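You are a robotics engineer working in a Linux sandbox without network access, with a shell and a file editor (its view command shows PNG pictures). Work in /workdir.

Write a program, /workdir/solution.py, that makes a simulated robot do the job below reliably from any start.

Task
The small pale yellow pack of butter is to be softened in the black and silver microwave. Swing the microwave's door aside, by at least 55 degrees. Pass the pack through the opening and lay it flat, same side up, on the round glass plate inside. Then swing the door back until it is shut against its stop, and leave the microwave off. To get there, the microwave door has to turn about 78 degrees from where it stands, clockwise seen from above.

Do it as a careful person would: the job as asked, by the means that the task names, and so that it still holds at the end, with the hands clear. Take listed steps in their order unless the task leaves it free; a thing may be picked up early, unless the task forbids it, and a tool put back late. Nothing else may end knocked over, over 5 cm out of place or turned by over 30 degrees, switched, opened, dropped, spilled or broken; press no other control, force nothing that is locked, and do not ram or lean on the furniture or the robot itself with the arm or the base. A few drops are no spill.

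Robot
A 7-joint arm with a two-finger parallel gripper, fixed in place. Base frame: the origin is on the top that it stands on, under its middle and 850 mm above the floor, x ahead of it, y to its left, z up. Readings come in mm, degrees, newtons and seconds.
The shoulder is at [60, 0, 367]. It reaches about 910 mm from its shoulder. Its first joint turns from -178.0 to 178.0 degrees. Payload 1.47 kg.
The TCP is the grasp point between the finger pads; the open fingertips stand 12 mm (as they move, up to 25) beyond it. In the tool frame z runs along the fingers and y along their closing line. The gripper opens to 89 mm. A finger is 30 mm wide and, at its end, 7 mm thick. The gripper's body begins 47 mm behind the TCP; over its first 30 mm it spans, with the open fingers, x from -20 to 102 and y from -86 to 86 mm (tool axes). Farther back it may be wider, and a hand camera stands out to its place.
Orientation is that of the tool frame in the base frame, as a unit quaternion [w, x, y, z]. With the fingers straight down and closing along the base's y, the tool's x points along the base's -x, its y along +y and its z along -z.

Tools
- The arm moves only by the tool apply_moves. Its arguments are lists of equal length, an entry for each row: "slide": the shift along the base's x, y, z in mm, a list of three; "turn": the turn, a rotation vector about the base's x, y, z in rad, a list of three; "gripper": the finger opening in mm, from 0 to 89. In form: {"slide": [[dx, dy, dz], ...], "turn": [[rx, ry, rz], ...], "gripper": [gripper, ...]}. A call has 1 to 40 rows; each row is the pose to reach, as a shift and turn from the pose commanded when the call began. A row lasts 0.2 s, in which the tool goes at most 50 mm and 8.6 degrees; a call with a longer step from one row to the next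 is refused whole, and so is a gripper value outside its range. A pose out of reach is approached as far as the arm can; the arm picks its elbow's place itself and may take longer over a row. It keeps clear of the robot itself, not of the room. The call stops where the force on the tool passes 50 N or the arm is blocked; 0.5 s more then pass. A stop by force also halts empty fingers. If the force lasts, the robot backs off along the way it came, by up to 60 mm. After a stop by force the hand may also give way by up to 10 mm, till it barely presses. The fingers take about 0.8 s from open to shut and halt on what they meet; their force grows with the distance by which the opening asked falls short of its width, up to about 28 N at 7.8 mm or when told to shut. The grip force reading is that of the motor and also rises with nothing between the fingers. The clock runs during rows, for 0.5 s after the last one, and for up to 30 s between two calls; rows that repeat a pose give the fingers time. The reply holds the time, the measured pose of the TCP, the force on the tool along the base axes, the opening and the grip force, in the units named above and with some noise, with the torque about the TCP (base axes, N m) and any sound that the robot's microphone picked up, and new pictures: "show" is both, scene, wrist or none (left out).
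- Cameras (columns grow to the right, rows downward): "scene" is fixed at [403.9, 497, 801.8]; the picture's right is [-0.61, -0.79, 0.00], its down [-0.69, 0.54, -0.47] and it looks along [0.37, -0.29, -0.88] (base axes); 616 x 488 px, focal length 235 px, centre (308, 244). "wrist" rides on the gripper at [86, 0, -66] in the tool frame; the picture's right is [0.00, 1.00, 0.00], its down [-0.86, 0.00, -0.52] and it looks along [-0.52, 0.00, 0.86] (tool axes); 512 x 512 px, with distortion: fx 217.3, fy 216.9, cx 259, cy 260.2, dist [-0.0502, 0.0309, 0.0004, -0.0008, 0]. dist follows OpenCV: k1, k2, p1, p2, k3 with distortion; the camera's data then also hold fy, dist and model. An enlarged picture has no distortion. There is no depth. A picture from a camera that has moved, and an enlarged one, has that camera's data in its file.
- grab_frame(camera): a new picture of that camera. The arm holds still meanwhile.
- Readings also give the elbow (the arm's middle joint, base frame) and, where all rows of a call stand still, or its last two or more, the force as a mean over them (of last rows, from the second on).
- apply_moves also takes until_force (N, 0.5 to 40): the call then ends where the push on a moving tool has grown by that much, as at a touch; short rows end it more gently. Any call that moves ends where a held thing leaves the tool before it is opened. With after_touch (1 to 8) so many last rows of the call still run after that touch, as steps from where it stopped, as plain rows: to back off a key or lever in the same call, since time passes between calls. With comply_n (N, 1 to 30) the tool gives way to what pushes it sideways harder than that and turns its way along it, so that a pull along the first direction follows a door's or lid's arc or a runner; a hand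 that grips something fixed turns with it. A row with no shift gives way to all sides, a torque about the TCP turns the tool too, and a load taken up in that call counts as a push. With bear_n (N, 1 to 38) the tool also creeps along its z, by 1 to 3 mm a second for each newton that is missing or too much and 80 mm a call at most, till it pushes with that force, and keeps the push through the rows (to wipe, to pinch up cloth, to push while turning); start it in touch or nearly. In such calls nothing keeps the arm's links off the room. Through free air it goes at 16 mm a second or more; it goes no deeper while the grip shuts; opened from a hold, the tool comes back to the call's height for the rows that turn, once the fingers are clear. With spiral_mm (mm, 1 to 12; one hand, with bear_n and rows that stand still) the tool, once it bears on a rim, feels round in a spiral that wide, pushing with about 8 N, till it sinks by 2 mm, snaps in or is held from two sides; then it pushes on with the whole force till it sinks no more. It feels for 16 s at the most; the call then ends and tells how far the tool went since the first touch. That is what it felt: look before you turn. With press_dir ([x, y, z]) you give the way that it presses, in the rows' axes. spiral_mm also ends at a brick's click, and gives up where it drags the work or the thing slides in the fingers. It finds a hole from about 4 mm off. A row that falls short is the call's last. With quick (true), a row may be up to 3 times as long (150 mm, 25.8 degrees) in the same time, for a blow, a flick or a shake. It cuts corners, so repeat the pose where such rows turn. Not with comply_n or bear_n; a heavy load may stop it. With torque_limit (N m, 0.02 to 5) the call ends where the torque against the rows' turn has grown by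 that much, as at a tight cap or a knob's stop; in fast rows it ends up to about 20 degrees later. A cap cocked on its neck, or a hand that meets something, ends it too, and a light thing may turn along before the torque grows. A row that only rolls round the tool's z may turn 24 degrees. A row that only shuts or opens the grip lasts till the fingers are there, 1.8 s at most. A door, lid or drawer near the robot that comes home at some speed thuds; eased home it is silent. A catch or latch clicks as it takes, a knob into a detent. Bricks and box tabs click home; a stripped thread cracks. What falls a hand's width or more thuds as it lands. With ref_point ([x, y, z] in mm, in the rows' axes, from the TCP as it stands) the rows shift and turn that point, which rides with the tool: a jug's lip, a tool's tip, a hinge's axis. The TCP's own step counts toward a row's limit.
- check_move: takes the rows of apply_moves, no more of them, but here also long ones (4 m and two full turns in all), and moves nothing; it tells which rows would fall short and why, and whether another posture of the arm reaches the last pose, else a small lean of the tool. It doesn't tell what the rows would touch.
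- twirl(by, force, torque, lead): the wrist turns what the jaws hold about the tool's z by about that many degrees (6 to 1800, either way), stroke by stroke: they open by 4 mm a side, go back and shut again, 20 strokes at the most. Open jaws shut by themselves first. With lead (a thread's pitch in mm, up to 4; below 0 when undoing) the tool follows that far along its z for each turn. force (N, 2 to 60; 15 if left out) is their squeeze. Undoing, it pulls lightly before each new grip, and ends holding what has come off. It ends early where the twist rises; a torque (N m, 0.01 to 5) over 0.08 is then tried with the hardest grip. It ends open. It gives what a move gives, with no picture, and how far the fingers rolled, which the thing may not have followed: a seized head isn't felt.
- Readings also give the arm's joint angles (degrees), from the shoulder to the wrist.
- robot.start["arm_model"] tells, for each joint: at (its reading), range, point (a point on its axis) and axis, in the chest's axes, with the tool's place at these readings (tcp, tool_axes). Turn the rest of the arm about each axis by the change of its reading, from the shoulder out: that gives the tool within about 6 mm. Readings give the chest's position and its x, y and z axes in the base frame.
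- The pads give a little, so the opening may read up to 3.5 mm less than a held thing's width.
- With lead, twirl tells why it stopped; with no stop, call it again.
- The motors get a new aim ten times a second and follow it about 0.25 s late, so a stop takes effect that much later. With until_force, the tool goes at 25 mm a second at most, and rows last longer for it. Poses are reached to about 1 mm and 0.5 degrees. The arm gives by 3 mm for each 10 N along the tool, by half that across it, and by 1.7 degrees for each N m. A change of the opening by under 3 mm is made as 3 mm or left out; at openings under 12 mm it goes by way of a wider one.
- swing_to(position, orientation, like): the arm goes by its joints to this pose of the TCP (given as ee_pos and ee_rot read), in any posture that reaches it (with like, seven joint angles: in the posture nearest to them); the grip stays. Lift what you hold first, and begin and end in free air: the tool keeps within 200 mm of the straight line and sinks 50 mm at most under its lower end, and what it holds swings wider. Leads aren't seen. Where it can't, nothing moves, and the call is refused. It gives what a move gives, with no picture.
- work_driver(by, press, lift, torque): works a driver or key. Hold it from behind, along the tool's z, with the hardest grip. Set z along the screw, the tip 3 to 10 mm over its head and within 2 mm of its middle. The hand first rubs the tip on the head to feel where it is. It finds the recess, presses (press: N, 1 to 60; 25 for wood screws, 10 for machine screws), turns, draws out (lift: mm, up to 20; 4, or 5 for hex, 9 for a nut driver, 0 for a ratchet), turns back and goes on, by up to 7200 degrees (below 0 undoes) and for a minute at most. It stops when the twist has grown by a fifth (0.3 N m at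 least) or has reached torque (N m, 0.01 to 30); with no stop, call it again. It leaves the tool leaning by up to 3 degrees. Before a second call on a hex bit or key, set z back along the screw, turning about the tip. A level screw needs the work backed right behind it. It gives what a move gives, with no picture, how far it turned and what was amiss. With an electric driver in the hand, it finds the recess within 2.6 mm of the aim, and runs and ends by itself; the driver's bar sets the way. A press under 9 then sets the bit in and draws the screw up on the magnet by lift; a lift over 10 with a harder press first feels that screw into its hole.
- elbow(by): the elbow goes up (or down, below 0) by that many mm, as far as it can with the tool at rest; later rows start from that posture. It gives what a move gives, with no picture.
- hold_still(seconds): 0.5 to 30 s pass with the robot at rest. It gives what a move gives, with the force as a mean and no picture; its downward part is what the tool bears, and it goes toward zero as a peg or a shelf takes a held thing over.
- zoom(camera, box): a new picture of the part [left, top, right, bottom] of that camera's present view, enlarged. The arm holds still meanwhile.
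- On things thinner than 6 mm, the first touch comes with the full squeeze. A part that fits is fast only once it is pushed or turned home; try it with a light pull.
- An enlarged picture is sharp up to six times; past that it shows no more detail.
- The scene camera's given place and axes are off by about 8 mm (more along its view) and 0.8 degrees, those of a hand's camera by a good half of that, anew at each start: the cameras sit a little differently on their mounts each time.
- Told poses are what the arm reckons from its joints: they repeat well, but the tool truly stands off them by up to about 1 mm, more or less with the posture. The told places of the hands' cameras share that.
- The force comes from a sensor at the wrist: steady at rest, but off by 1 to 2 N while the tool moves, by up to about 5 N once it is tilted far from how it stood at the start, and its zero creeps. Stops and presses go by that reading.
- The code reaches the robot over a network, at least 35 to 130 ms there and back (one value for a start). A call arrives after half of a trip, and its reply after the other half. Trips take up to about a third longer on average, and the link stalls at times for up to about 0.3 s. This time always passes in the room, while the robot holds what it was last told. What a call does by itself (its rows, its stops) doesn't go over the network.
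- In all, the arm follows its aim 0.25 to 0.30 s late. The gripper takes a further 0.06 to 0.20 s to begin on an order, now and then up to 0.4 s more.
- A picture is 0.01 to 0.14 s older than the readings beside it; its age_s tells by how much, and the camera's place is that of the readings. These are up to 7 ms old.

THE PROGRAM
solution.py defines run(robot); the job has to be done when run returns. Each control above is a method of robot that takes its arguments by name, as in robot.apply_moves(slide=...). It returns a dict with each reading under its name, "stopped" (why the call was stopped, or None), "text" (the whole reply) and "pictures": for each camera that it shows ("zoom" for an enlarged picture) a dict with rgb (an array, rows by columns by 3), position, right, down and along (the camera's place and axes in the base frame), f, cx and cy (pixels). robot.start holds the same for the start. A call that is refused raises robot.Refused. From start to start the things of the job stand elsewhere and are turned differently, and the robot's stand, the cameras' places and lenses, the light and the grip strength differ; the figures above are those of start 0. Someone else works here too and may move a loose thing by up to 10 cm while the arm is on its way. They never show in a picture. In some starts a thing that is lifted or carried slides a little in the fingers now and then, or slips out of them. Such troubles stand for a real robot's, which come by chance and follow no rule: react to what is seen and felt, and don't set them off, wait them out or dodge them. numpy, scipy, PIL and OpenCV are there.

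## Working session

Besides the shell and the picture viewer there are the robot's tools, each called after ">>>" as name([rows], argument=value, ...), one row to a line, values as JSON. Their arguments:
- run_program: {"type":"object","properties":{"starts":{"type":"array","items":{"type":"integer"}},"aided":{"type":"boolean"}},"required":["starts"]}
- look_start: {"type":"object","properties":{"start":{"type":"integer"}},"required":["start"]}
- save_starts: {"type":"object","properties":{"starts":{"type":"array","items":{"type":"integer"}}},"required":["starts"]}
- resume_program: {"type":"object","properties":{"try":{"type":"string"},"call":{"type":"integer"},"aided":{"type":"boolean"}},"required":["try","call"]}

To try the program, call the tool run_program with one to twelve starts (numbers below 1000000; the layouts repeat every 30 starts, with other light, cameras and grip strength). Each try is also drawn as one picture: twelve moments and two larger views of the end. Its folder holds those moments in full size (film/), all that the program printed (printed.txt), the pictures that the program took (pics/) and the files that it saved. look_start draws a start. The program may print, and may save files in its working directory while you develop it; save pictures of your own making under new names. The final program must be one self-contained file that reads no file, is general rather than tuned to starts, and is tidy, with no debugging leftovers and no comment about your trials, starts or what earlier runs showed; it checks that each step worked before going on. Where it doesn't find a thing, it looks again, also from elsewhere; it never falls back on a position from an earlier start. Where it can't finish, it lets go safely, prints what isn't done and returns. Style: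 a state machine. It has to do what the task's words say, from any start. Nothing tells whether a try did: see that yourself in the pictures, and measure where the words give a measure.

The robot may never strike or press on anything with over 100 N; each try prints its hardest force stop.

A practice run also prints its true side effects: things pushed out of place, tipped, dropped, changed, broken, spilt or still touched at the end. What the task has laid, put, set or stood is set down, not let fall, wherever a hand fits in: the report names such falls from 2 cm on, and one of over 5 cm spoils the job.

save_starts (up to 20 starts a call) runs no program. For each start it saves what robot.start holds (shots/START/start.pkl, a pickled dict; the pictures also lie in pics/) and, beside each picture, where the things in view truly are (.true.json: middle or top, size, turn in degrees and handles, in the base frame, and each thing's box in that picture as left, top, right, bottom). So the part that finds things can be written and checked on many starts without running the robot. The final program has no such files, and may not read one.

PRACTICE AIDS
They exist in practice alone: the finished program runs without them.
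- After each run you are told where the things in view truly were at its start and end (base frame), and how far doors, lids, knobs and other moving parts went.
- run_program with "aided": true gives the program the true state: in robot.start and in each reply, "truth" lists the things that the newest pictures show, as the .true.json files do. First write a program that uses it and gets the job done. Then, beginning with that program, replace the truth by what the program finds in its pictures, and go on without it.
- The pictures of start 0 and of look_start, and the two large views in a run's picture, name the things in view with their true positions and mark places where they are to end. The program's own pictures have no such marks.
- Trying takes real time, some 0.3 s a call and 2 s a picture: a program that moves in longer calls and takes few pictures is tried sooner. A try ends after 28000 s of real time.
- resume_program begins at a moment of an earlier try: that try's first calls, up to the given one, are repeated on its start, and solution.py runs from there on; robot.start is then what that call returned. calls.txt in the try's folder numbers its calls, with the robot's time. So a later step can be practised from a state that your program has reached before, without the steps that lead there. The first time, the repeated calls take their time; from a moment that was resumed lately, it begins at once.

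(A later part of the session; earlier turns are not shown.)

>>> run_program(starts=[118,120,108,115,111,99])

```text
start 118: the program ran to its end; ended at 43 s after 41 calls; force stops 0; side effects: none; picture: runs/026_start118/film.png
truly, at the start (base frame, mm): microwave door middle [760.0, -185.0, 151.0], turned to 0.0 degrees (shut 0.0, open 100.0); butter pack middle [326.0, -357.0, 20.0], turned -148.0 degrees
truly, at the end (base frame, mm): microwave door middle [760.0, -185.0, 151.0], turned to 0.0 degrees (shut 0.0, open 100.0); butter pack middle [326.0, -357.0, 20.0], turned -148.0 degrees; microwave time dial middle [569.0, -340.0, 157.0], turned to -0.0 degrees (shut 0.0, open 330.0); microwave stop button middle [591.0, -331.0, 49.0], slid to -0.0 (shut 0.0, open 2.0); microwave start button middle [559.0, -362.0, 49.0], slid to -0.0 (shut 0.0, open 2.0)
truly, parts that move: microwave door turns from 0 (shut) to 100 (open) degrees: 0 at the start, 0 to 5 on the way, 0 at the end; microwave time dial turns from 0 (shut) to 330 (open) degrees: -0 at the start, -0 to -0 on the way, -0 at the end; microwave stop button slides from 0 (shut) to 2 (open) mm: -0 at the start, -0 to -0 on the way, -0 at the end; microwave start button slides from 0 (shut) to 2 (open) mm: -0 at the start, -0 to -0 on the way, -0 at the end; microwave turntable turns from 0 (shut) to 90 (open) degrees: 0 at the start, 0 to 0 on the way, 0 at the end; rice cooker heat dial turns from 210 (shut) to 0 (open) degrees: 210 at the start, 210 to 210 on the way, 210 at the end
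open  -0:5 -1:13 -1:18 -2:24 -8:7 -16:1 -17:3 -20:3 -23:3 -26:2 -28:3 -30:3
close -28:2 -26:2 -24:1 -21:1 -18:1 -16:1 -15:-4 -14:-8 -13:-11 -12:-15 -11:-20 -10:-24 1:-5*click grip 12.0

start 120: the program ran to its end; ended at 41 s after 40 calls; force stops 0; side effects: none; picture: runs/026_start120/film.png
truly, at the start (base frame, mm): microwave door middle [668.0, 406.0, 151.0], turned to 0.0 degrees (shut 0.0, open 100.0); butter pack middle [478.0, 23.0, 20.0], turned 0.0 degrees
truly, at the end (base frame, mm): microwave door middle [668.0, 406.0, 151.0], turned to 0.0 degrees (shut 0.0, open 100.0); butter pack middle [478.0, 23.0, 20.0], turned 0.0 degrees; microwave time dial middle [643.0, 162.0, 157.0], turned to -0.0 degrees (shut 0.0, open 330.0)
truly, parts that move: microwave door turns from 0 (shut) to 100 (open) degrees: 0 at the start, 0 to 5 on the way, 0 at the end; microwave time dial turns from 0 (shut) to 330 (open) degrees: -0 at the start, -0 to -0 on the way, -0 at the end; microwave stop button slides from 0 (shut) to 2 (open) mm: -0 at the start, -0 to -0 on the way, -0 at the end; microwave start button slides from 0 (shut) to 2 (open) mm: -0 at the start, -0 to -0 on the way, -0 at the end; microwave turntable turns from 0 (shut) to 90 (open) degrees: 0 at the start, 0 to 0 on the way, 0 at the end; odds unit top drawer slides from 0 (shut) to 410 (open) mm: 0 at the start, 0 to 0 on the way, 0 at the end; rice cooker heat dial turns from 210 (shut) to 0 (open) degrees: 210 at the start, 210 to 210 on the way, 210 at the end
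open  -0:5 -1:10 -3:12 -13:-4 -14:-2 -15:1 -18:3 -20:2 -22:2 -25:2 -28:2 -30:3
close -28:2 -26:1 -24:1 -21:0 -18:1 -16:2 -14:-2 -13:-4 -11:-8 -10:-10 -1:6*click -0:1 grip 12.0

start 108: the program ran to its end; ended at 46 s after 40 calls; force stops 0; side effects: none; picture: runs/026_start108/film.png
truly, at the start (base frame, mm): microwave door middle [668.0, 406.0, 151.0], turned to 0.0 degrees (shut 0.0, open 100.0); butter pack middle [467.0, 66.0, 20.0], turned 16.0 degrees
truly, at the end (base frame, mm): microwave door middle [668.0, 406.0, 151.0], turned to 0.0 degrees (shut 0.0, open 100.0); butter pack middle [467.0, 66.0, 20.0], turned 16.0 degrees; microwave time dial middle [643.0, 162.0, 157.0], turned to -0.0 degrees (shut 0.0, open 330.0); microwave start button middle [652.0, 140.0, 49.0], slid to -0.0 (shut 0.0, open 2.0)
truly, parts that move: microwave door turns from 0 (shut) to 100 (open) degrees: 0 at the start, 0 to 5 on the way, 0 at the end; microwave time dial turns from 0 (shut) to 330 (open) degrees: -0 at the start, -0 to -0 on the way, -0 at the end; microwave stop button slides from 0 (shut) to 2 (open) mm: -0 at the start, -0 to -0 on the way, -0 at the end; microwave start button slides from 0 (shut) to 2 (open) mm: -0 at the start, -0 to -0 on the way, -0 at the end; microwave turntable turns from 0 (shut) to 90 (open) degrees: 0 at the start, 0 to 0 on the way, 0 at the end; odds unit top drawer slides from 0 (shut) to 410 (open) mm: 0 at the start, 0 to 0 on the way, 0 at the end; rice cooker heat dial turns from 210 (shut) to 0 (open) degrees: 210 at the start, 210 to 210 on the way, 210 at the end
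open  -0:7 -1:12 -1:17 -3:17 -14:-3 -15:1 -17:4 -20:3 -23:2 -25:2 -28:2 -30:3
close -28:3 -26:2 -24:1 -21:2 -18:2 -16:1 -14:-2 -13:-6 -12:-9 -11:-13 -9:-16 0:3*click grip 11.9

start 115: the program ran to its end; ended at 40 s after 40 calls; force stops 0; side effects: none; picture: runs/026_start115/film.png
truly, at the start (base frame, mm): microwave door middle [668.0, 406.0, 151.0], turned to 0.0 degrees (shut 0.0, open 100.0); butter pack middle [526.0, 76.0, 20.0], turned -128.0 degrees; microwave time dial middle [643.0, 162.0, 157.0], turned to -0.0 degrees (shut 0.0, open 330.0); microwave stop button middle [652.0, 184.0, 49.0], slid to -0.0 (shut 0.0, open 2.0); microwave start button middle [652.0, 140.0, 49.0], slid to -0.0 (shut 0.0, open 2.0)
truly, at the end (base frame, mm): microwave door middle [668.0, 406.0, 151.0], turned to 0.0 degrees (shut 0.0, open 100.0); butter pack middle [526.0, 76.0, 20.0], turned -128.0 degrees; microwave time dial middle [643.0, 162.0, 157.0], turned to -0.0 degrees (shut 0.0, open 330.0); microwave stop button middle [652.0, 184.0, 49.0], slid to -0.0 (shut 0.0, open 2.0); microwave start button middle [652.0, 140.0, 49.0], slid to -0.0 (shut 0.0, open 2.0); microwave turntable middle [848.0, 398.0, 49.0], turned to 0.0 degrees (shut 0.0, open 90.0)
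truly, parts that move: microwave door turns from 0 (shut) to 100 (open) degrees: 0 at the start, 0 to 5 on the way, 0 at the end; microwave time dial turns from 0 (shut) to 330 (open) degrees: -0 at the start, -0 to -0 on the way, -0 at the end; microwave stop button slides from 0 (shut) to 2 (open) mm: -0 at the start, -0 to -0 on the way, -0 at the end; microwave start button slides from 0 (shut) to 2 (open) mm: -0 at the start, -0 to -0 on the way, -0 at the end; microwave turntable turns from 0 (shut) to 90 (open) degrees: 0 at the start, 0 to 0 on the way, 0 at the end; odds unit top drawer slides from 0 (shut) to 410 (open) mm: 0 at the start, 0 to 0 on the way, 0 at the end; rice cooker heat dial turns from 210 (shut) to 0 (open) degrees: 210 at the start, 210 to 210 on the way, 210 at the end
open  -0:3 -1:10 -1:16 -1:20 -2:26 -15:-1 -17:2 -19:2 -22:1 -24:1 -27:1 -30:2
close -28:1 -25:-0 -22:0 -20:0 -17:1 -15:-2 -14:-6 -14:-9 -12:-14 -11:-17 -10:-21 1:-1*click grip 12.0

start 111: the program ran to its end; ended at 47 s after 40 calls; force stops 0; side effects: none; picture: runs/026_start111/film.png
truly, at the start (base frame, mm): microwave door middle [795.0, -221.0, 151.0], turned to 0.0 degrees (shut 0.0, open 100.0); butter pack middle [248.0, -342.0, 20.0], turned 133.0 degrees; microwave plate top [916.0, -354.0, 52.0], turned -135.0 degrees; microwave time dial middle [604.0, -376.0, 157.0], turned to -0.0 degrees (shut 0.0, open 330.0)
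truly, at the end (base frame, mm): microwave door middle [795.0, -221.0, 151.0], turned to 0.0 degrees (shut 0.0, open 100.0); butter pack middle [248.0, -342.0, 20.0], turned 133.0 degrees; microwave plate top [916.0, -354.0, 52.0], turned -135.0 degrees; microwave time dial middle [604.0, -376.0, 157.0], turned to -0.0 degrees (shut 0.0, open 330.0); microwave turntable middle [916.0, -354.0, 49.0], turned to 0.0 degrees (shut 0.0, open 90.0)
truly, parts that move: microwave door turns from 0 (shut) to 100 (open) degrees: 0 at the start, 0 to 5 on the way, 0 at the end; microwave time dial turns from 0 (shut) to 330 (open) degrees: -0 at the start, -0 to -0 on the way, -0 at the end; microwave stop button slides from 0 (shut) to 2 (open) mm: -0 at the start, -0 to -0 on the way, -0 at the end; microwave start button slides from 0 (shut) to 2 (open) mm: -0 at the start, -0 to -0 on the way, -0 at the end; microwave turntable turns from 0 (shut) to 90 (open) degrees: 0 at the start, 0 to 0 on the way, 0 at the end; odds unit top drawer slides from 0 (shut) to 410 (open) mm: 0 at the start, 0 to 0 on the way, 0 at the end; rice cooker heat dial turns from 210 (shut) to 0 (open) degrees: 210 at the start, 210 to 210 on the way, 210 at the end
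open  -0:5 -1:11 -2:15 -6:9 -14:-2 -15:1 -17:3 -20:2 -23:2 -25:2 -28:2 -30:2
close -28:2 -26:1 -23:0 -21:1 -18:1 -15:-0 -14:-4 -13:-6 -11:-9 -9:-13 -1:5*click -0:-2 grip 12.0

start 99: the program ran to its end; ended at 45 s after 40 calls; force stops 0; side effects: none; picture: runs/026_start99/film.png
truly, at the start (base frame, mm): microwave door middle [718.0, 406.0, 151.0], turned to 0.0 degrees (shut 0.0, open 100.0); butter pack middle [425.0, -9.0, 20.0], turned 80.0 degrees; microwave time dial middle [693.0, 162.0, 157.0], turned to -0.0 degrees (shut 0.0, open 330.0); microwave stop button middle [702.0, 184.0, 49.0], slid to -0.0 (shut 0.0, open 2.0); microwave start button middle [702.0, 140.0, 49.0], slid to -0.0 (shut 0.0, open 2.0)
truly, at the end (base frame, mm): microwave door middle [718.0, 406.0, 151.0], turned to 0.0 degrees (shut 0.0, open 100.0); butter pack middle [425.0, -9.0, 20.0], turned 80.0 degrees; microwave time dial middle [693.0, 162.0, 157.0], turned to -0.0 degrees (shut 0.0, open 330.0); microwave stop button middle [702.0, 184.0, 49.0], slid to -0.0 (shut 0.0, open 2.0); microwave start button middle [702.0, 140.0, 49.0], slid to -0.0 (shut 0.0, open 2.0); microwave turntable middle [898.0, 398.0, 49.0], turned to 0.0 degrees (shut 0.0, open 90.0)
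truly, parts that move: microwave door turns from 0 (shut) to 100 (open) degrees: 0 at the start, 0 to 5 on the way, 0 at the end; microwave time dial turns from 0 (shut) to 330 (open) degrees: -0 at the start, -0 to -0 on the way, -0 at the end; microwave stop button slides from 0 (shut) to 2 (open) mm: -0 at the start, -0 to -0 on the way, -0 at the end; microwave start button slides from 0 (shut) to 2 (open) mm: -0 at the start, -0 to -0 on the way, -0 at the end; microwave turntable turns from 0 (shut) to 90 (open) degrees: 0 at the start, 0 to 0 on the way, 0 at the end; odds unit top drawer slides from 0 (shut) to 410 (open) mm: 0 at the start, 0 to 0 on the way, 0 at the end; rice cooker heat dial turns from 210 (shut) to 0 (open) degrees: 210 at the start, 210 to 210 on the way, 210 at the end
open  -0:6 -1:14 -3:15 -12:-4 -14:1 -15:3 -17:5 -20:4 -22:4 -25:3 -27:4 -30:4
close -28:3 -26:3 -23:2 -20:2 -18:2 -15:2 -14:-0 -13:-3 -11:-6 -9:-9 -0:7*click 0:2 grip 12.0
```

```bash
cd /workdir && wc -l parts/*.py && cat parts/1_head.py parts/5_*.py
```

```text
  153 parts/1_head.py
  103 parts/2_oven.py
  120 parts/3_pack.py
  191 parts/4_room.py
   66 parts/5_arm.py
  420 parts/6_job.py
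 1053 total
"""Put the pack of butter on the microwave's glass plate and shut the door.

Lengths are in mm, angles in degrees, forces in N. The oven frame has its origin
on the worktop under the door's hinge, x into the oven, y along the front away
from the handle, and z up.
"""
from collections import Counter, namedtuple

import cv2
import numpy as np
from scipy.optimize import least_squares
from scipy.spatial import cKDTree
from scipy.spatial.transform import Rotation

# The microwave, in the oven frame. A mark is a bright print on the black front.
Mark = namedtuple("Mark", "middle width height")
DISPLAY = Mark(np.array([-0.7, -432.4, 249.5]), 62.0, 25.0)
LOGO = Mark(np.array([-1.0, -181.0, 39.5]), 66.0, 12.0)
HANDLE = np.array([-38.0, -347.0, 228.0])
DIAL = np.array([-22.0, -431.0, 157.0])
PLATE = np.array([194.0, -195.0, 52.0])
FRONT_WIDTH, FRONT_HEIGHT, DOOR_WIDTH, DOOR_THICKNESS = 484.0, 290.0, 373.0, 28.0
DOOR_OPEN = 78.0

# The pack's way, in the oven frame: round the corner, along the front, to the stage before the opening.
CORNER = np.array([-134.0, -563.0, 0.0])
LANE = np.array([[-104.0, -503.0, 0.0], [-104.0, -293.0, 0.0]])
STAGE = np.array([-79.0, -243.0, 0.0])
SILL = np.array([-15.0, -205.0, 20.0])
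REST = np.array([-224.0, -293.0, 380.0])

PACK = np.array([100.0, 65.0, 40.0])
TOP_GRIP_HEIGHT = 28.0
LOW_GRIP_HEIGHT, LOW_GRIP_BEHIND, LOW_GRIP_PITCH = 31.0, 24.0, 33.0

# The robot. The hand is a set of boxes in the tool frame.
UP = np.array([0.0, 0.0, 1.0])
SHOULDER, LOW_REACH, WRIST_REACH = np.array([60.0, 0.0, 367.0]), 845.0, 670.0
ENOUGH_ROOM = 8.0
HAND_CAMERA = np.array([86.0, 0.0, -66.0])
OPEN, PACK_GRIP, AROUND_HANDLE, SHUT_TIP = 89.0, 57.0, 45.0, 24.0
HAND_BODY = [[(-37, -52, -190), (37, 52, -48)], [(-55, -55, -300), (55, 55, -190)],
             [(30, -15, -125), (108, 15, -62)], [(-57, -30, -122), (-30, 30, -82)]]
OPEN_HAND = np.array(HAND_BODY + [[(-16, -57, -25), (16, 57, 16)], [(-18, -72, -40), (18, 72, -25)],
                                  [(-20, -86, -85), (20, 86, -40)]])
SHUT_HAND = np.array(HAND_BODY + [[(-16, -8, 0), (16, 8, 24)], [(-16, -14, -15), (16, 14, 0)],
                                  [(-18, -35, -30), (18, 35, -15)], [(-20, -55, -85), (20, 55, -30)]])
HAND_IN_PICTURE = [[(0, 380), (65, 370), (125, 280), (180, 290), (185, 365), (125, 470), (0, 512)],
                   [(512, 380), (445, 370), (385, 280), (328, 290), (322, 365), (380, 470), (512, 512)],
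                   [(0, 410), (512, 410), (512, 512), (0, 512)]]


# ---------------------------------------------------------------- geometry

def about_z(angle):
    return Rotation.from_euler("z", angle, degrees=True).as_matrix()


def toward(heading):
    return about_z(heading)[:, 0]


def heading_of(vector):
    return float(np.degrees(np.arctan2(vector[1], vector[0])))


def azimuth(point):
    """Heading of a point as the shoulder sees it."""
    return heading_of(point - SHOULDER)


def wrap(angle, period=360.0):
    return (angle + period / 2) % period - period / 2


def level(point, z):
    return np.array([point[0], point[1], z], float)


def aim(heading, pitch, roll=0.0):
    """Tool axes for fingers that point along a heading, pitched down, the camera on top."""
    along = np.cos(np.radians(pitch)) * toward(heading) - np.sin(np.radians(pitch)) * UP
    across = toward(heading - 90)
    return np.column_stack([np.cross(across, along), across, along]) @ about_z(roll)


class Pose(namedtuple("Pose", "position axes")):
    """Place and axes of the tool."""

    def shifted(self, by):
        return Pose(self.position + by, self.axes)


class Frame(namedtuple("Frame", "origin yaw")):
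    """Place and heading of something upright."""

    def point(self, local):
        return self.origin + np.asarray(local, float) @ about_z(self.yaw).T

    def local(self, point):
        return (np.asarray(point, float) - self.origin) @ about_z(self.yaw)

    def turned(self, angle):
        return Frame(self.origin, self.yaw + angle)


class View:
    """A picture with its camera. A mount error is a shift and a turn in the camera's own axes."""

    def __init__(self, picture, mount=np.zeros(6)):
        self.picture, self.rgb = picture, picture["rgb"]
        told = np.column_stack([picture["right"], picture["down"], picture["along"]])
        self.position = np.asarray(picture["position"]) + told @ mount[:3]
        self.axes = told @ Rotation.from_rotvec(mount[3:], degrees=True).as_matrix()
        self.focal = np.array([picture["f"], picture.get("fy", picture["f"])])
        self.centre = np.array([picture["cx"], picture["cy"]]) - 0.5
        self.dist = np.array(picture.get("dist", np.zeros(5)), float)

    def project(self, points):
        seen = (np.asarray(points) - self.position) @ self.axes
        xy = np.clip(seen[..., :2] / np.maximum(seen[..., 2:], 1e-3), -5, 5)
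        x, y = xy[..., 0], xy[..., 1]
        k1, k2, p1, p2, k3 = self.dist
        r2 = x * x + y * y
        gain = 1 + r2 * (k1 + r2 * (k2 + r2 * k3))
        bent = np.stack([x * gain + 2 * p1 * x * y + p2 * (r2 + 2 * x * x),
                         y * gain + 2 * p2 * x * y + p1 * (r2 + 2 * y * y)], -1)
        return bent * self.focal + self.centre

    def rays(self, pixels):
        pixels = np.asarray(pixels, float)
        bent = ((pixels - self.centre) / self.focal).reshape(-1, 1, 2)
        xy = cv2.undistortPoints(bent, np.eye(3), self.dist)[:, 0]
        return (np.column_stack([xy, np.ones(len(xy))]) @ self.axes.T).reshape(pixels.shape[:-1] + (3,))

    def at_height(self, pixels, z):
        """Where the rays of these pixels meet a level plane below the camera."""
        rays = self.rays(pixels)
        return self.position + rays * (z - self.position[2]) / np.minimum(rays[..., 2:], -0.02)


def sample(image, pixels):
    """Interpolated values of a one-channel image; NaN outside of it."""
    pixels = np.asarray(pixels, np.float32)
    flat = pixels.reshape(-1, pixels.shape[-2], 2)
    values = cv2.remap(image, flat, None, cv2.INTER_LINEAR, borderValue=float("nan"))
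    return values.reshape(pixels.shape[:-1])


def grid(*axes):
    return np.stack(np.meshgrid(*axes, indexing="ij"), -1)




# ---------------------------------------------------------------- the arm

class Setback(Exception):
    """A step did not work."""


class Arm:
    def __init__(self, robot):
        self.robot, self.mount = robot, np.zeros(6)
        self.note(robot.start)
        self.opening = min(self.width, OPEN)

    def note(self, reply):
        w, x, y, z = reply["ee_rot"]
        self.pose = Pose(np.array(reply["ee_pos"], float), Rotation.from_quat([x, y, z, w]).as_matrix())
        self.width, self.force = reply["grip_width"], np.array(reply["wrist_force"], float)
        self.joints, self.stopped = reply["joint angles"], reply.get("stopped")

    def lies_low(self):
        """Whether the hand is tilted to reach in, not down."""
        return self.pose.axes[2, 0] > 0.6

    def twisted(self):
        """Whether the elbow or the wrist has rolled far out of the plain posture."""
        return max(abs(self.joints[2]), abs(self.joints[4])) > 70

    def move(self, *poses, step=40.0, **options):
        """Go through the poses in straight lines; False where the arm was stopped on its way."""
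        rows = between(self.pose, poses, step, 7.5)
        for first in range(0, len(rows), 40):
            here, part = self.pose, rows[first:first + 40]
            self.note(self.robot.apply_moves(
                slide=[(row.position - here.position).tolist() for row in part],
                turn=[Rotation.from_matrix(row.axes @ here.axes.T).as_rotvec().tolist() for row in part],
                gripper=[float(self.opening)] * len(part), **options))
            if self.stopped:
                return False
        return True

    def go(self, *poses, slack=15.0, **options):
        if not self.move(*poses, **options):
            raise Setback(self.stopped)
        if np.linalg.norm(self.pose.position - poses[-1].position) > slack:
            raise Setback("the arm fell short of its aim")

    def swing(self, pose):
        """Go through free air into the plain elbow-up posture, or in a straight line where that is refused."""
        x, y, z, w = Rotation.from_matrix(pose.axes).as_quat()
        start, end = (outward(heading_of(axes[:, 0]), position) for position, axes in (self.pose, pose))
        posture = [azimuth(pose.position), 0, 0, 120, 0, 40, azimuth(pose.position) - end]
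        try:
            self.note(self.robot.swing_to(position=pose.position.tolist(), orientation=[w, x, y, z], like=posture))
        except self.robot.Refused:
            self.go(Pose((self.pose.position + pose.position) / 2, about_z((end - start) / 2) @ self.pose.axes), pose)
        if self.stopped:
            raise Setback(self.stopped)

    def grip(self, opening, **options):
        self.opening = opening
        self.move(self.pose, **options)

    def look(self, camera="wrist"):
        picture = self.robot.grab_frame(camera=camera)["pictures"][camera]
        return View(picture, self.mount) if camera == "wrist" else View(picture)
```

```bash
cd /workdir && cat parts/6_job.py
```

```text
# ---------------------------------------------------------------- the job

class Job:
    """A state machine: each state is a method that does one step, checks it and returns the next state."""

    VISITS = 12

    def __init__(self, robot):
        self.robot, self.arm = robot, Arm(robot)
        self.oven = self.first_view = self.shut_edge = None
        self.handle, self.door = HANDLE, 0.0
        self.pack = self.surveyed = self.points = self.grip = None
        self.blocked = []
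        self.confirmed = self.holding = self.felt_plate = self.pushed = self.laid = self.shut = False

    def run(self):
        state, visits = self.find_oven, Counter()
        while state:
            visits[state] += 1
            if visits[state] > self.VISITS:
                break
            try:
                state = state()
            except (Setback, self.robot.Refused) as setback:
                print(f"{state.__name__}: {setback}")
                state = self.recover
        if not self.shut:
            self.give_up()

    # ---- the microwave

    def find_oven(self):
        arm = self.arm
        arm.opening = 15
        arm.go(Pose(level(arm.pose.position, 420), arm.pose.axes))
        hints = [azimuth(spot) + 15 for spot in display_spots(arm.look("scene"))[:3]]
        ahead = azimuth(arm.pose.position)
        sweep = [ahead + by for by in (0, 40, -40, 80, -80)]
        for heading in [hint for hint in hints if abs(hint - ahead) < 80] + sweep:
            arm.swing(Pose(level(SHOULDER, 420) + 445 * toward(heading), aim(heading - 20, 62, 180)))
            self.first_view = arm.look()
            self.oven = spot_oven(self.first_view)
            if self.oven:
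                return self.measure_oven
        print("The microwave is nowhere to be seen.")
        return None

    def measure_oven(self):
        """Views with the camera turned both ways tell the oven's place from the camera's own error."""
        arm, rough, self.oven = self.arm, self.oven, None
        views = [self.first_view]
        for place, swivel in (((-200, -380, 380), -5), ((-174, -260, 370), 0)):
            arm.go(Pose(rough.point(place), aim(rough.yaw + swivel, 60, 180)))
            views.append(arm.look())
        arm.swing(Pose(rough.point((-184, -303, 370)), aim(rough.yaw + 5, 58)))
        views.append(arm.look())
        fit = fit_oven([view.picture for view in views], rough)
        if fit is None:
            raise Setback("the views of the microwave don't agree")
        self.oven, arm.mount = fit
        self.handle, self.door = HANDLE, 0.0
        return self.open_door

    # ---- the door

    def handle_pose(self, angle):
        door = self.oven.turned(-angle)
        return Pose(door.point(self.handle), aim(door.yaw, 70))

    def over_handle(self):
        """Above the open door the hand stands steeper, which keeps it within the arm's reach."""
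        door = self.oven.turned(-self.door)
        self.arm.opening = AROUND_HANDLE
        self.arm.go(Pose(door.point(self.handle) + 92 * UP, aim(door.yaw, 70 + self.door / 6)))

    def take_handle(self):
        arm, pose = self.arm, self.handle_pose(self.door)
        arm.go(pose, until_force=8)
        arm.grip(0, comply_n=3)
        self.check_handle()
        self.handle = level(self.oven.turned(-self.door).local(arm.pose.position), HANDLE[2])

    def check_handle(self):
        if not 6 < self.arm.width < 20:
            raise Setback("the handle is not in the fingers")

    def turn_door(self, angle, step):
        """Lead the handle along its arc, then take up the error in the radius that the force shows."""
        arm = self.arm
        arc = np.linspace(self.door, angle, int(abs(angle - self.door) / step) + 2)[1:]
        try:
            arm.go(*map(self.handle_pose, arc))
        finally:
            self.door = wrap(heading_of(self.handle) - heading_of(self.oven.local(arm.pose.position)))
        self.check_handle()
        door = self.oven.turned(-self.door)
        pull = arm.force @ toward(door.yaw + 90)
        self.handle = level(door.local(arm.pose.position), HANDLE[2]) + [0, 0.1 * pull, 0]

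    def open_door(self):
        self.over_handle()
        if self.door == 0:
            self.shut_edge = door_edge(self.arm.look(), self.oven)
        self.take_handle()
        for angle, step in ((8, 1), (30, 2), (54, 2), (DOOR_OPEN, 2)):
            if angle > self.door:
                self.turn_door(angle, step)
        self.arm.grip(AROUND_HANDLE)
        self.over_handle()
        self.rest()
        return self.find_pack

    def close_door(self):
        self.over_handle()
        self.take_handle()
        for angle, step in ((54, 2), (30, 2), (8, 2), (-0.4, 0.5)):
            if angle < self.door or angle < 0:
                self.turn_door(angle, step)
        self.arm.grip(AROUND_HANDLE)
        return self.check_door

    def check_door(self):
        """See from above the handle how far the door stands open."""
        self.over_handle()
        gap = self.shut_edge - door_edge(self.arm.look(), self.oven.turned(-self.door))
        self.door += np.degrees(gap / 300)
        if self.door > 1.2:
            return self.close_door
        self.shut = True
        self.rest()
        return None

    # ---- the pack

    def survey(self, place):
        """Four views from above a place on the worktop, taken no farther than 220 mm beside the oven."""
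        arm, views = self.arm, []
        x, y, _ = self.oven.local(place)
        place = self.oven.point((x, max(y, -FRONT_WIDTH - 220), 0))
        distance = np.linalg.norm((place - SHOULDER)[:2])
        radius = np.clip(distance, 450, 470)
        pitch = max(66, 77 + np.degrees(np.arctan2(radius - distance, 340)))
        arm.grip(OPEN)
        for ahead, left in ((45, 55), (-30, 55), (-30, -45), (45, -45)):
            camera = Frame(level(SHOULDER, 350), azimuth(place)).point((radius + ahead, left, 0))
            axes = aim(azimuth(camera), pitch)
            arm.swing(Pose(camera - axes @ HAND_CAMERA, axes))
            views.append(arm.look())
        return views

    def places_to_look(self):
        if self.pack:
            yield level(self.pack.origin, 0)
        contrast, pack = find_pack([self.arm.look("scene")], level(SHOULDER, 0), 750)
        if contrast > 0.75:
            yield pack.origin
        yield self.oven.point(CORNER - [60, 0, 0])
        yield self.oven.point(STAGE)

    def find_pack(self):
        for place in self.places_to_look():
            views = self.survey(place)
            contrast, pack = find_pack(views, place, 330)
            if contrast > 0.6:
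                break
        else:
            print("The pack is nowhere to be seen.")
            return None
        self.confirmed = bool(self.surveyed) and np.linalg.norm(pack.origin - self.surveyed.origin) < 5
        self.pack = self.surveyed = pack
        if np.linalg.norm(pack.origin - place) > 130:
            return self.find_pack
        if is_staged(self.oven, pack):
            return self.regrip_pack
        self.points = np.vstack([things_around(views, pack), oven_points(self.oven, self.door)])
        self.grip = plan_grip(self.points, self.blocked, self.oven, pack)
        return self.pick_pack if self.grip.room >= ENOUGH_ROOM else self.drag_pack

    def sight_pack(self):
        """Look at the pack again from close by; False if it isn't there. Two surveys outweigh a poor look."""
        was = self.pack
        contrast, pack = find_pack([self.arm.look()], was.origin, 130)
        seen = contrast > (0.7 if self.confirmed else 0.5)
        if seen:
            self.pack = Frame(pack.origin, was.yaw + wrap(pack.yaw - was.yaw, 180))
        return seen or self.confirmed

    def approach(self, goal, *poses):
        """Feel the way through the poses, and remember a goal whose way is blocked."""
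        self.blocked.append(goal)
        self.arm.go(*poses, until_force=6)
        self.blocked.pop()

    def drag_pack(self):
        """Draw the pack into the open with a fingertip, where the open hand has no room."""
        arm = self.arm
        pull = drag_goal(self.points, self.oven, self.pack) - self.pack.origin
        pull *= min(1, 150 / np.linalg.norm(pull))
        pose = plan_drag(self.points, self.blocked, self.pack, pull)
        entry = drag_entry(pose)
        arm.opening = 0
        arm.go(Pose(level(entry.position, 290), entry.axes), entry.shifted(60 * UP))
        self.approach(pose, entry, pose.shifted(8 * UP))
        if not arm.move(pose.shifted(-8 * UP), step=2, until_force=4):
            arm.move(arm.pose.shifted(pull), step=6, bear_n=7, press_dir=[0, 0, -1])
            self.pack = Frame(self.pack.origin + pull, self.pack.yaw)
        self.withdraw()
        return self.find_pack

    def take_pack(self):
        self.confirmed, self.surveyed = False, None
        self.arm.grip(PACK_GRIP)
        if abs(self.arm.width - PACK[1] + 1.5) > 4:
            raise Setback("the pack is not in the fingers")
        self.holding = True

    def carry(self, *poses, **options):
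        """Move with the pack, and keep track of where it is or where it was lost."""
        arm, start = self.arm, self.arm.pose
        held = (self.pack.origin - start.position) @ start.axes
        try:
            arm.go(*poses, **options)
        finally:
            turn = heading_of(arm.pose.axes[:, 1]) - heading_of(start.axes[:, 1])
            self.pack = Frame(arm.pose.position + arm.pose.axes @ held, self.pack.yaw + turn)
        if arm.width < PACK_GRIP + 2:
            raise Setback("the pack has slipped out")

    def set_down(self, depth):
        """Lower the pack till it rests, and let go; False if nothing was felt under it."""
        arm = self.arm
        rests = not arm.move(arm.pose.shifted(-depth * UP), step=2, until_force=4) and arm.width > PACK_GRIP + 2
        arm.grip(OPEN)
        self.holding, self.pack = False, Frame(level(self.pack.origin, 0), self.pack.yaw)
        return rests

    def pick_pack(self):
        arm, (_, pose, slide), was = self.arm, self.grip, self.pack
        entry = pose.shifted(slide * pose.axes[:, 0])
        arm.swing(Pose(level(entry.position, 300), entry.axes))
        arm.go(entry.shifted(130 * UP))
        self.approach(pose, entry.shifted(55 * UP))
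        seen, turn = self.sight_pack(), self.pack.yaw - was.yaw
        if not seen or np.linalg.norm(self.pack.origin - was.origin) > 10 or abs(turn) > 8:
            self.withdraw()
            return self.find_pack
        pose = Pose(self.pack.point(was.local(pose.position)), about_z(turn) @ pose.axes)
        entry = pose.shifted(slide * pose.axes[:, 0])
        self.approach(pose, entry.shifted(35 * UP), entry, pose)
        self.take_pack()
        return self.stage_pack

    def stage_pack(self):
        """Set the pack down before the opening, pointing at the plate, where it can be taken from behind."""
        arm = self.arm
        offset = (self.pack.origin - arm.pose.position) @ arm.pose.axes[:, 0]
        *route, last = route_to_stage(self.oven, arm.pose.position, heading_of(arm.pose.axes[:, 0]))
        self.carry(arm.pose.shifted(10 * UP), *route, last.shifted(-offset * last.axes[:, 0]), step=25)
        self.set_down(18)
        return self.regrip_pack

    def low_grip(self, behind=LOW_GRIP_BEHIND, height=LOW_GRIP_HEIGHT, pitch=LOW_GRIP_PITCH):
        heading = azimuth(self.pack.origin)
        pack = Frame(self.pack.origin, heading + wrap(self.pack.yaw - heading, 180))
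        return Pose(pack.point((-behind, 0, height)), aim(pack.yaw, pitch))

    def regrip_pack(self):
        arm, heading = self.arm, azimuth(self.pack.origin)
        back = 50 * UP - 40 * toward(heading)
        ready = self.low_grip().shifted(back)
        clear = Pose(level(arm.pose.position, max(arm.pose.position[2], 85)), arm.pose.axes)
        tilting = [] if arm.lies_low() else [Pose(ready.position, aim(heading, 60))]
        arm.go(clear, *tilting, ready)
        if arm.twisted() or not (self.sight_pack() and is_staged(self.oven, self.pack)):
            self.withdraw()
            return self.find_pack
        arm.go(self.low_grip().shifted(0.6 * back), self.low_grip(), until_force=6)
        self.take_pack()
        return self.lay_pack

    def reaching_in(self, x, y, z):
        """The hand goes in a little askew, which keeps the wrist off the edge of the control panel."""
        return Pose(self.oven.point((x, y, z)), aim(azimuth(self.oven.point(PLATE)) - 5.5, LOW_GRIP_PITCH))

    def lay_pack(self):
        arm, middle = self.arm, self.oven.point(PLATE + [-5, 10, 0])
        distance = min(np.linalg.norm((middle - SHOULDER)[:2]) - LOW_GRIP_BEHIND, LOW_REACH)
        x, y, _ = self.oven.local(SHOULDER + distance * toward(azimuth(middle)))
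        z = PLATE[2] + LOW_GRIP_HEIGHT + 15
        self.carry(Pose(level(arm.pose.position, z), arm.pose.axes), self.reaching_in(-60, y, z), step=20)
        self.carry(self.reaching_in(0, y, z), step=10, until_force=8)
        self.carry(self.reaching_in(x, y, z), step=20)
        self.felt_plate, self.pushed = self.set_down(22), False
        return self.check_pack

    def check_pack(self):
        """See where the pack has come to lie: on the plate, short of it, against the sill or outside."""
        self.back_out()
        view, oven = self.arm.look(), self.oven
        outside = find_pack([view], oven.point(level(SILL, 0) - [55, 15, 0]), 150)
        leaning = find_leaning_pack(view, oven)
        inside = find_pack([view], oven.point(PLATE), 130, brightness, PACK - [5, 5, 1])
        seen, felt, self.felt_plate = inside.contrast > max(0.55, leaning.contrast), self.felt_plate, False
        if seen:
            self.pack = inside.pack
        elif outside.contrast > 0.7:
            self.pack = outside.pack
            if is_staged(self.oven, self.pack):
                return self.regrip_pack
        elif leaning.contrast > 0.47:
            self.pack = leaning.pack
            return self.free_pack
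        depth = oven.local(self.pack.origin)[0]
        self.laid = (seen or felt) and depth > PLATE[0] - 70
        if not self.laid and depth > SILL[0] + 30 and (seen or not self.pushed):
            return self.push_pack
        self.withdraw()
        return self.close_door if self.laid else self.find_pack

    def free_pack(self):
        """Draw a pack that leans on the sill back to the stage, and level it on the way."""
        arm, stage = self.arm, self.oven.point(STAGE)
        pitch, lean = 25, 29
        grip = self.low_grip(behind=4, height=29, pitch=pitch)
        back = -toward(heading_of(grip.axes[:, 2]))
        arm.go(grip.shifted(60 * UP + 60 * back))
        arm.go(grip.shifted(10 * UP + 30 * back), grip, until_force=6)
        self.take_pack()
        self.carry(grip.shifted(8 * UP + 35 * back), Pose(level(stage, 60), aim(azimuth(stage), pitch)),
                   Pose(level(stage, 44), aim(azimuth(stage), pitch + lean)), step=15)
        self.set_down(24)
        return self.regrip_pack

    def push_pack(self):
        """Slide a pack that lies short of the plate's middle further in."""
        arm = self.arm
        y, z = self.oven.local(self.pack.origin)[1] - 22, PLATE[2] + LOW_GRIP_HEIGHT
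        arm.opening, self.pushed = 35, True
        arm.go(self.reaching_in(-70, y, z))
        arm.go(self.reaching_in(PLATE[0] - 90, y, z), step=10, until_force=12)
        return self.check_pack

    # ---- getting clear

    def rest(self):
        """Go to a place high above the door, and into the plain posture."""
        place = self.oven.point(REST)
        pose = Pose(place, aim(azimuth(place), 80))
        if self.arm.move(pose):
            self.arm.swing(pose)

    def back_out(self):
        """Take the open hand out of the oven, to where it sees the plate."""
        arm = self.arm
        x, y, _ = self.oven.local(arm.pose.position)
        path = [Pose(self.oven.point((-84, y - 20, 130)), arm.pose.axes)]
        if x > -30:
            path.insert(0, arm.pose.shifted(10 * UP - 60 * toward(heading_of(arm.pose.axes[:, 2]))))
        arm.opening = OPEN
        arm.go(*path)

    def withdraw(self):
        """Take the empty hand up and away from whatever it is near."""
        arm = self.arm
        if arm.lies_low():
            if self.oven.local(arm.pose.position)[0] > -80:
                self.back_out()
            place = self.oven.point(level(REST + [50, 0, 0], 200))
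            arm.go(Pose(place, aim(azimuth(place), 50)))
        elif arm.pose.position[2] < 310:
            by_dial = np.linalg.norm((self.oven.local(arm.pose.position) - DIAL)[:2]) < 110
            aside = arm.pose.shifted(8 * UP - 12 * toward(self.oven.yaw) * by_dial)
            away = aside.shifted(-50 * aside.axes[:, 2] * (aside.position[2] < 160))
            arm.go(aside, away, Pose(level(away.position, 320), away.axes), slack=np.inf)
        self.rest()

    def let_go(self):
        """Open the fingers; a pack that they still hold is first set down, clear of the sill."""
        arm = self.arm
        if self.holding and arm.width > PACK_GRIP + 2:
            x, y, z = self.oven.local(arm.pose.position)
            if arm.lies_low() and -90 < x < 70:
                self.carry(Pose(self.oven.point((-90, y, z)), arm.pose.axes), step=20)
            self.set_down(z - 20)
        elif arm.opening == PACK_GRIP:
            arm.grip(OPEN)
        elif arm.pose.position[2] > 200:
            arm.grip(AROUND_HANDLE)
        self.holding = False

    def recover(self):
        self.let_go()
        if self.oven is None:
            return self.find_oven
        if self.arm.lies_low() and self.pack and not self.laid:
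            return self.check_pack
        self.withdraw()
        if self.laid:
            return self.check_door
        if self.door < 0.5:
            return self.find_oven
        return self.find_pack if self.door > DOOR_OPEN - 5 else self.open_door

    def give_up(self):
        try:
            self.let_go()
            if self.oven:
                self.withdraw()
        except (Setback, self.robot.Refused) as setback:
            print(f"The hand could not get clear: {setback}")
        if not self.laid:
            print("Not done: the pack is not on the plate.")
        if self.laid or self.door > 0.5:
            print("Not done: the door is not shut.")


def run(robot):
    Job(robot).run()
```

```bash
cd /workdir && cat dev/ed.py dev/debug.py dev/catch.py; ls parts dev runs | head -100
```

```text
def sub(f,a,b,n=1):
    s=open(f).read();assert a in s,(f,a);open(f,'w').write(s.replace(a,b) if n==0 else s.replace(a,b,n))
def cut(f,a,b,new):
    s=open(f).read();i=s.index(a);j=s.index(b,i) if b else len(s);open(f,'w').write(s[:i]+new+s[j:])
H,O,P,R,A,J=['/workdir/parts/'+n+'.py' for n in('1_head','2_oven','3_pack','4_room','5_arm','6_job')]


np.set_printoptions(precision=1, suppress=True, linewidth=170)
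_print = print


def _s(x):
    if isinstance(x, float):
        return "%.2f" % x
    if isinstance(x, Frame):
        return "(%.0f %.0f %.0f)" % (x.origin[0], x.origin[1], x.yaw)
    return str(x)


def log(*a):
    open("log.txt", "a").write(" ".join(map(_s, a)) + "\n")


def print(*a):
    log(*a)
    _print(" ".join(map(_s, a))[:110])


def _after(owner, name, report):
    inner = owner[name] if isinstance(owner, dict) else getattr(owner, name)

    def outer(*a, **k):
        result = inner(*a, **k)
        report(result, *a)
        return result
    if isinstance(owner, dict):
        owner[name] = outer
    else:
        setattr(owner, name, outer)


_after(Arm, "note", lambda _, arm, reply: log(
    "    %.1f" % reply["clock"], arm.pose.position, "F", arm.force, "g", arm.width, reply["finger_force"],
    np.round(reply["joint angles"]).astype(int), reply.get("heard", ""), (reply.get("stopped") or "")[:150]))
_after(globals(), "find_pack", lambda r, views, near, *a: log("found", len(views), "z%.0f" % near[2], *r))
_after(globals(), "find_leaning_pack", lambda r, *a: log("leaning", *r))
_after(globals(), "fit_oven", lambda r, *a: log("oven", *(r or ())))
_after(globals(), "plan_grip", lambda r, *a: log("room", float(r[0])))
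_after(globals(), "door_edge", lambda r, *a: log("edge", r))
_after(Job, "turn_door", lambda r, job, *a: log("door", float(job.door), job.handle))
TRAIL = []


def _state(name):
    inner = getattr(Job, name)

    def outer(self):
        log("==", name)
        TRAIL.append(name.replace("_pack", ""))
        return inner(self)
    outer.__name__ = name
    setattr(Job, name, outer)


for _name in ("find_oven measure_oven open_door find_pack drag_pack pick_pack stage_pack regrip_pack lay_pack "
              "check_pack free_pack push_pack close_door check_door recover").split():
    _state(_name)
_after(Job, "run", lambda r, job: _print(*TRAIL[3:-2], job.oven.local(job.pack.origin) - PLATE if job.pack else ""))


def run(robot):
    job = Job(robot)
    job.find_oven(); job.measure_oven(); job.over_handle(); job.take_handle()
    arm, oven = job.arm, job.oven
    x0 = oven.local(arm.pose.position)[0]
    n = toward(oven.yaw)
    def step(d):
        r = robot.apply_moves(slide=[(d * n).tolist()], turn=[[0, 0, 0]], gripper=[0])
        arm.note(r)
        return oven.local(arm.pose.position)[0] - x0, arm.force @ n, arm.force[2], r.get("heard", ""), r.get("stopped")
    out = [step(-2.5) for _ in range(12)]
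    back = []
    for k in range(20):
        back.append(step(2.5))
        if k >= 11 and any(b[3] for b in back) or back[-1][4]:
            break
    _print("open ", " ".join("%.0f:%.0f%s" % (o[0], o[1], o[3] and "*" + o[3]) for o in out))
    _print("close", " ".join("%.0f:%.0f%s%s" % (o[0], o[1], o[3] and "*" + o[3], "STOP" if o[4] else "") for o in back), "grip", arm.width)
    step(-2)
    arm.grip(45)
    job.over_handle()
dev:
base.py
calib.py
cam.py
catch.py
collector.py
debug.py
drop.py
ed.py
forces.py
kin.py
lane.py
mont.py
old_3_pack.py
patch.py
patch2.py
patch3.py
pic.py
staged.py
stereo.py
t_front.py
t_oven.py
t_pack.py
t_plate.py
t_reach.py
t_reg.py
t_room.py
t_sight.py

parts:
1_head.py
2_oven.py
3_pack.py
4_room.py
5_arm.py
6_job.py

runs:
003_start0
004_start0
005_start0
006_start21
007_start21
007_start23
007_start4
007_start6
008_start21
009_start21
010_start33
010_start37
010_start38
010_start40
010_start41
010_start44
010_start46
010_start51
010_start54
010_start55
010_start57
010_start58
011_start60
011_start81
012_start60
012_start63
012_start64
012_start81
013_start64
014_start64
015_start60
015_start64
015_start90
015_start91
015_start92
015_start93
015_start95
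015_start96
016_start90
016_start92
016_start93
016_start95
017_start64
017_start91
017_start92
017_start93
018_start64
018_start91
018_start92
018_start93
019_start64
019_start91
019_start92
019_start93
020_start64
020_start91
020_start92
021_start100
021_start101
021_start102
021_start103
021_start104
```

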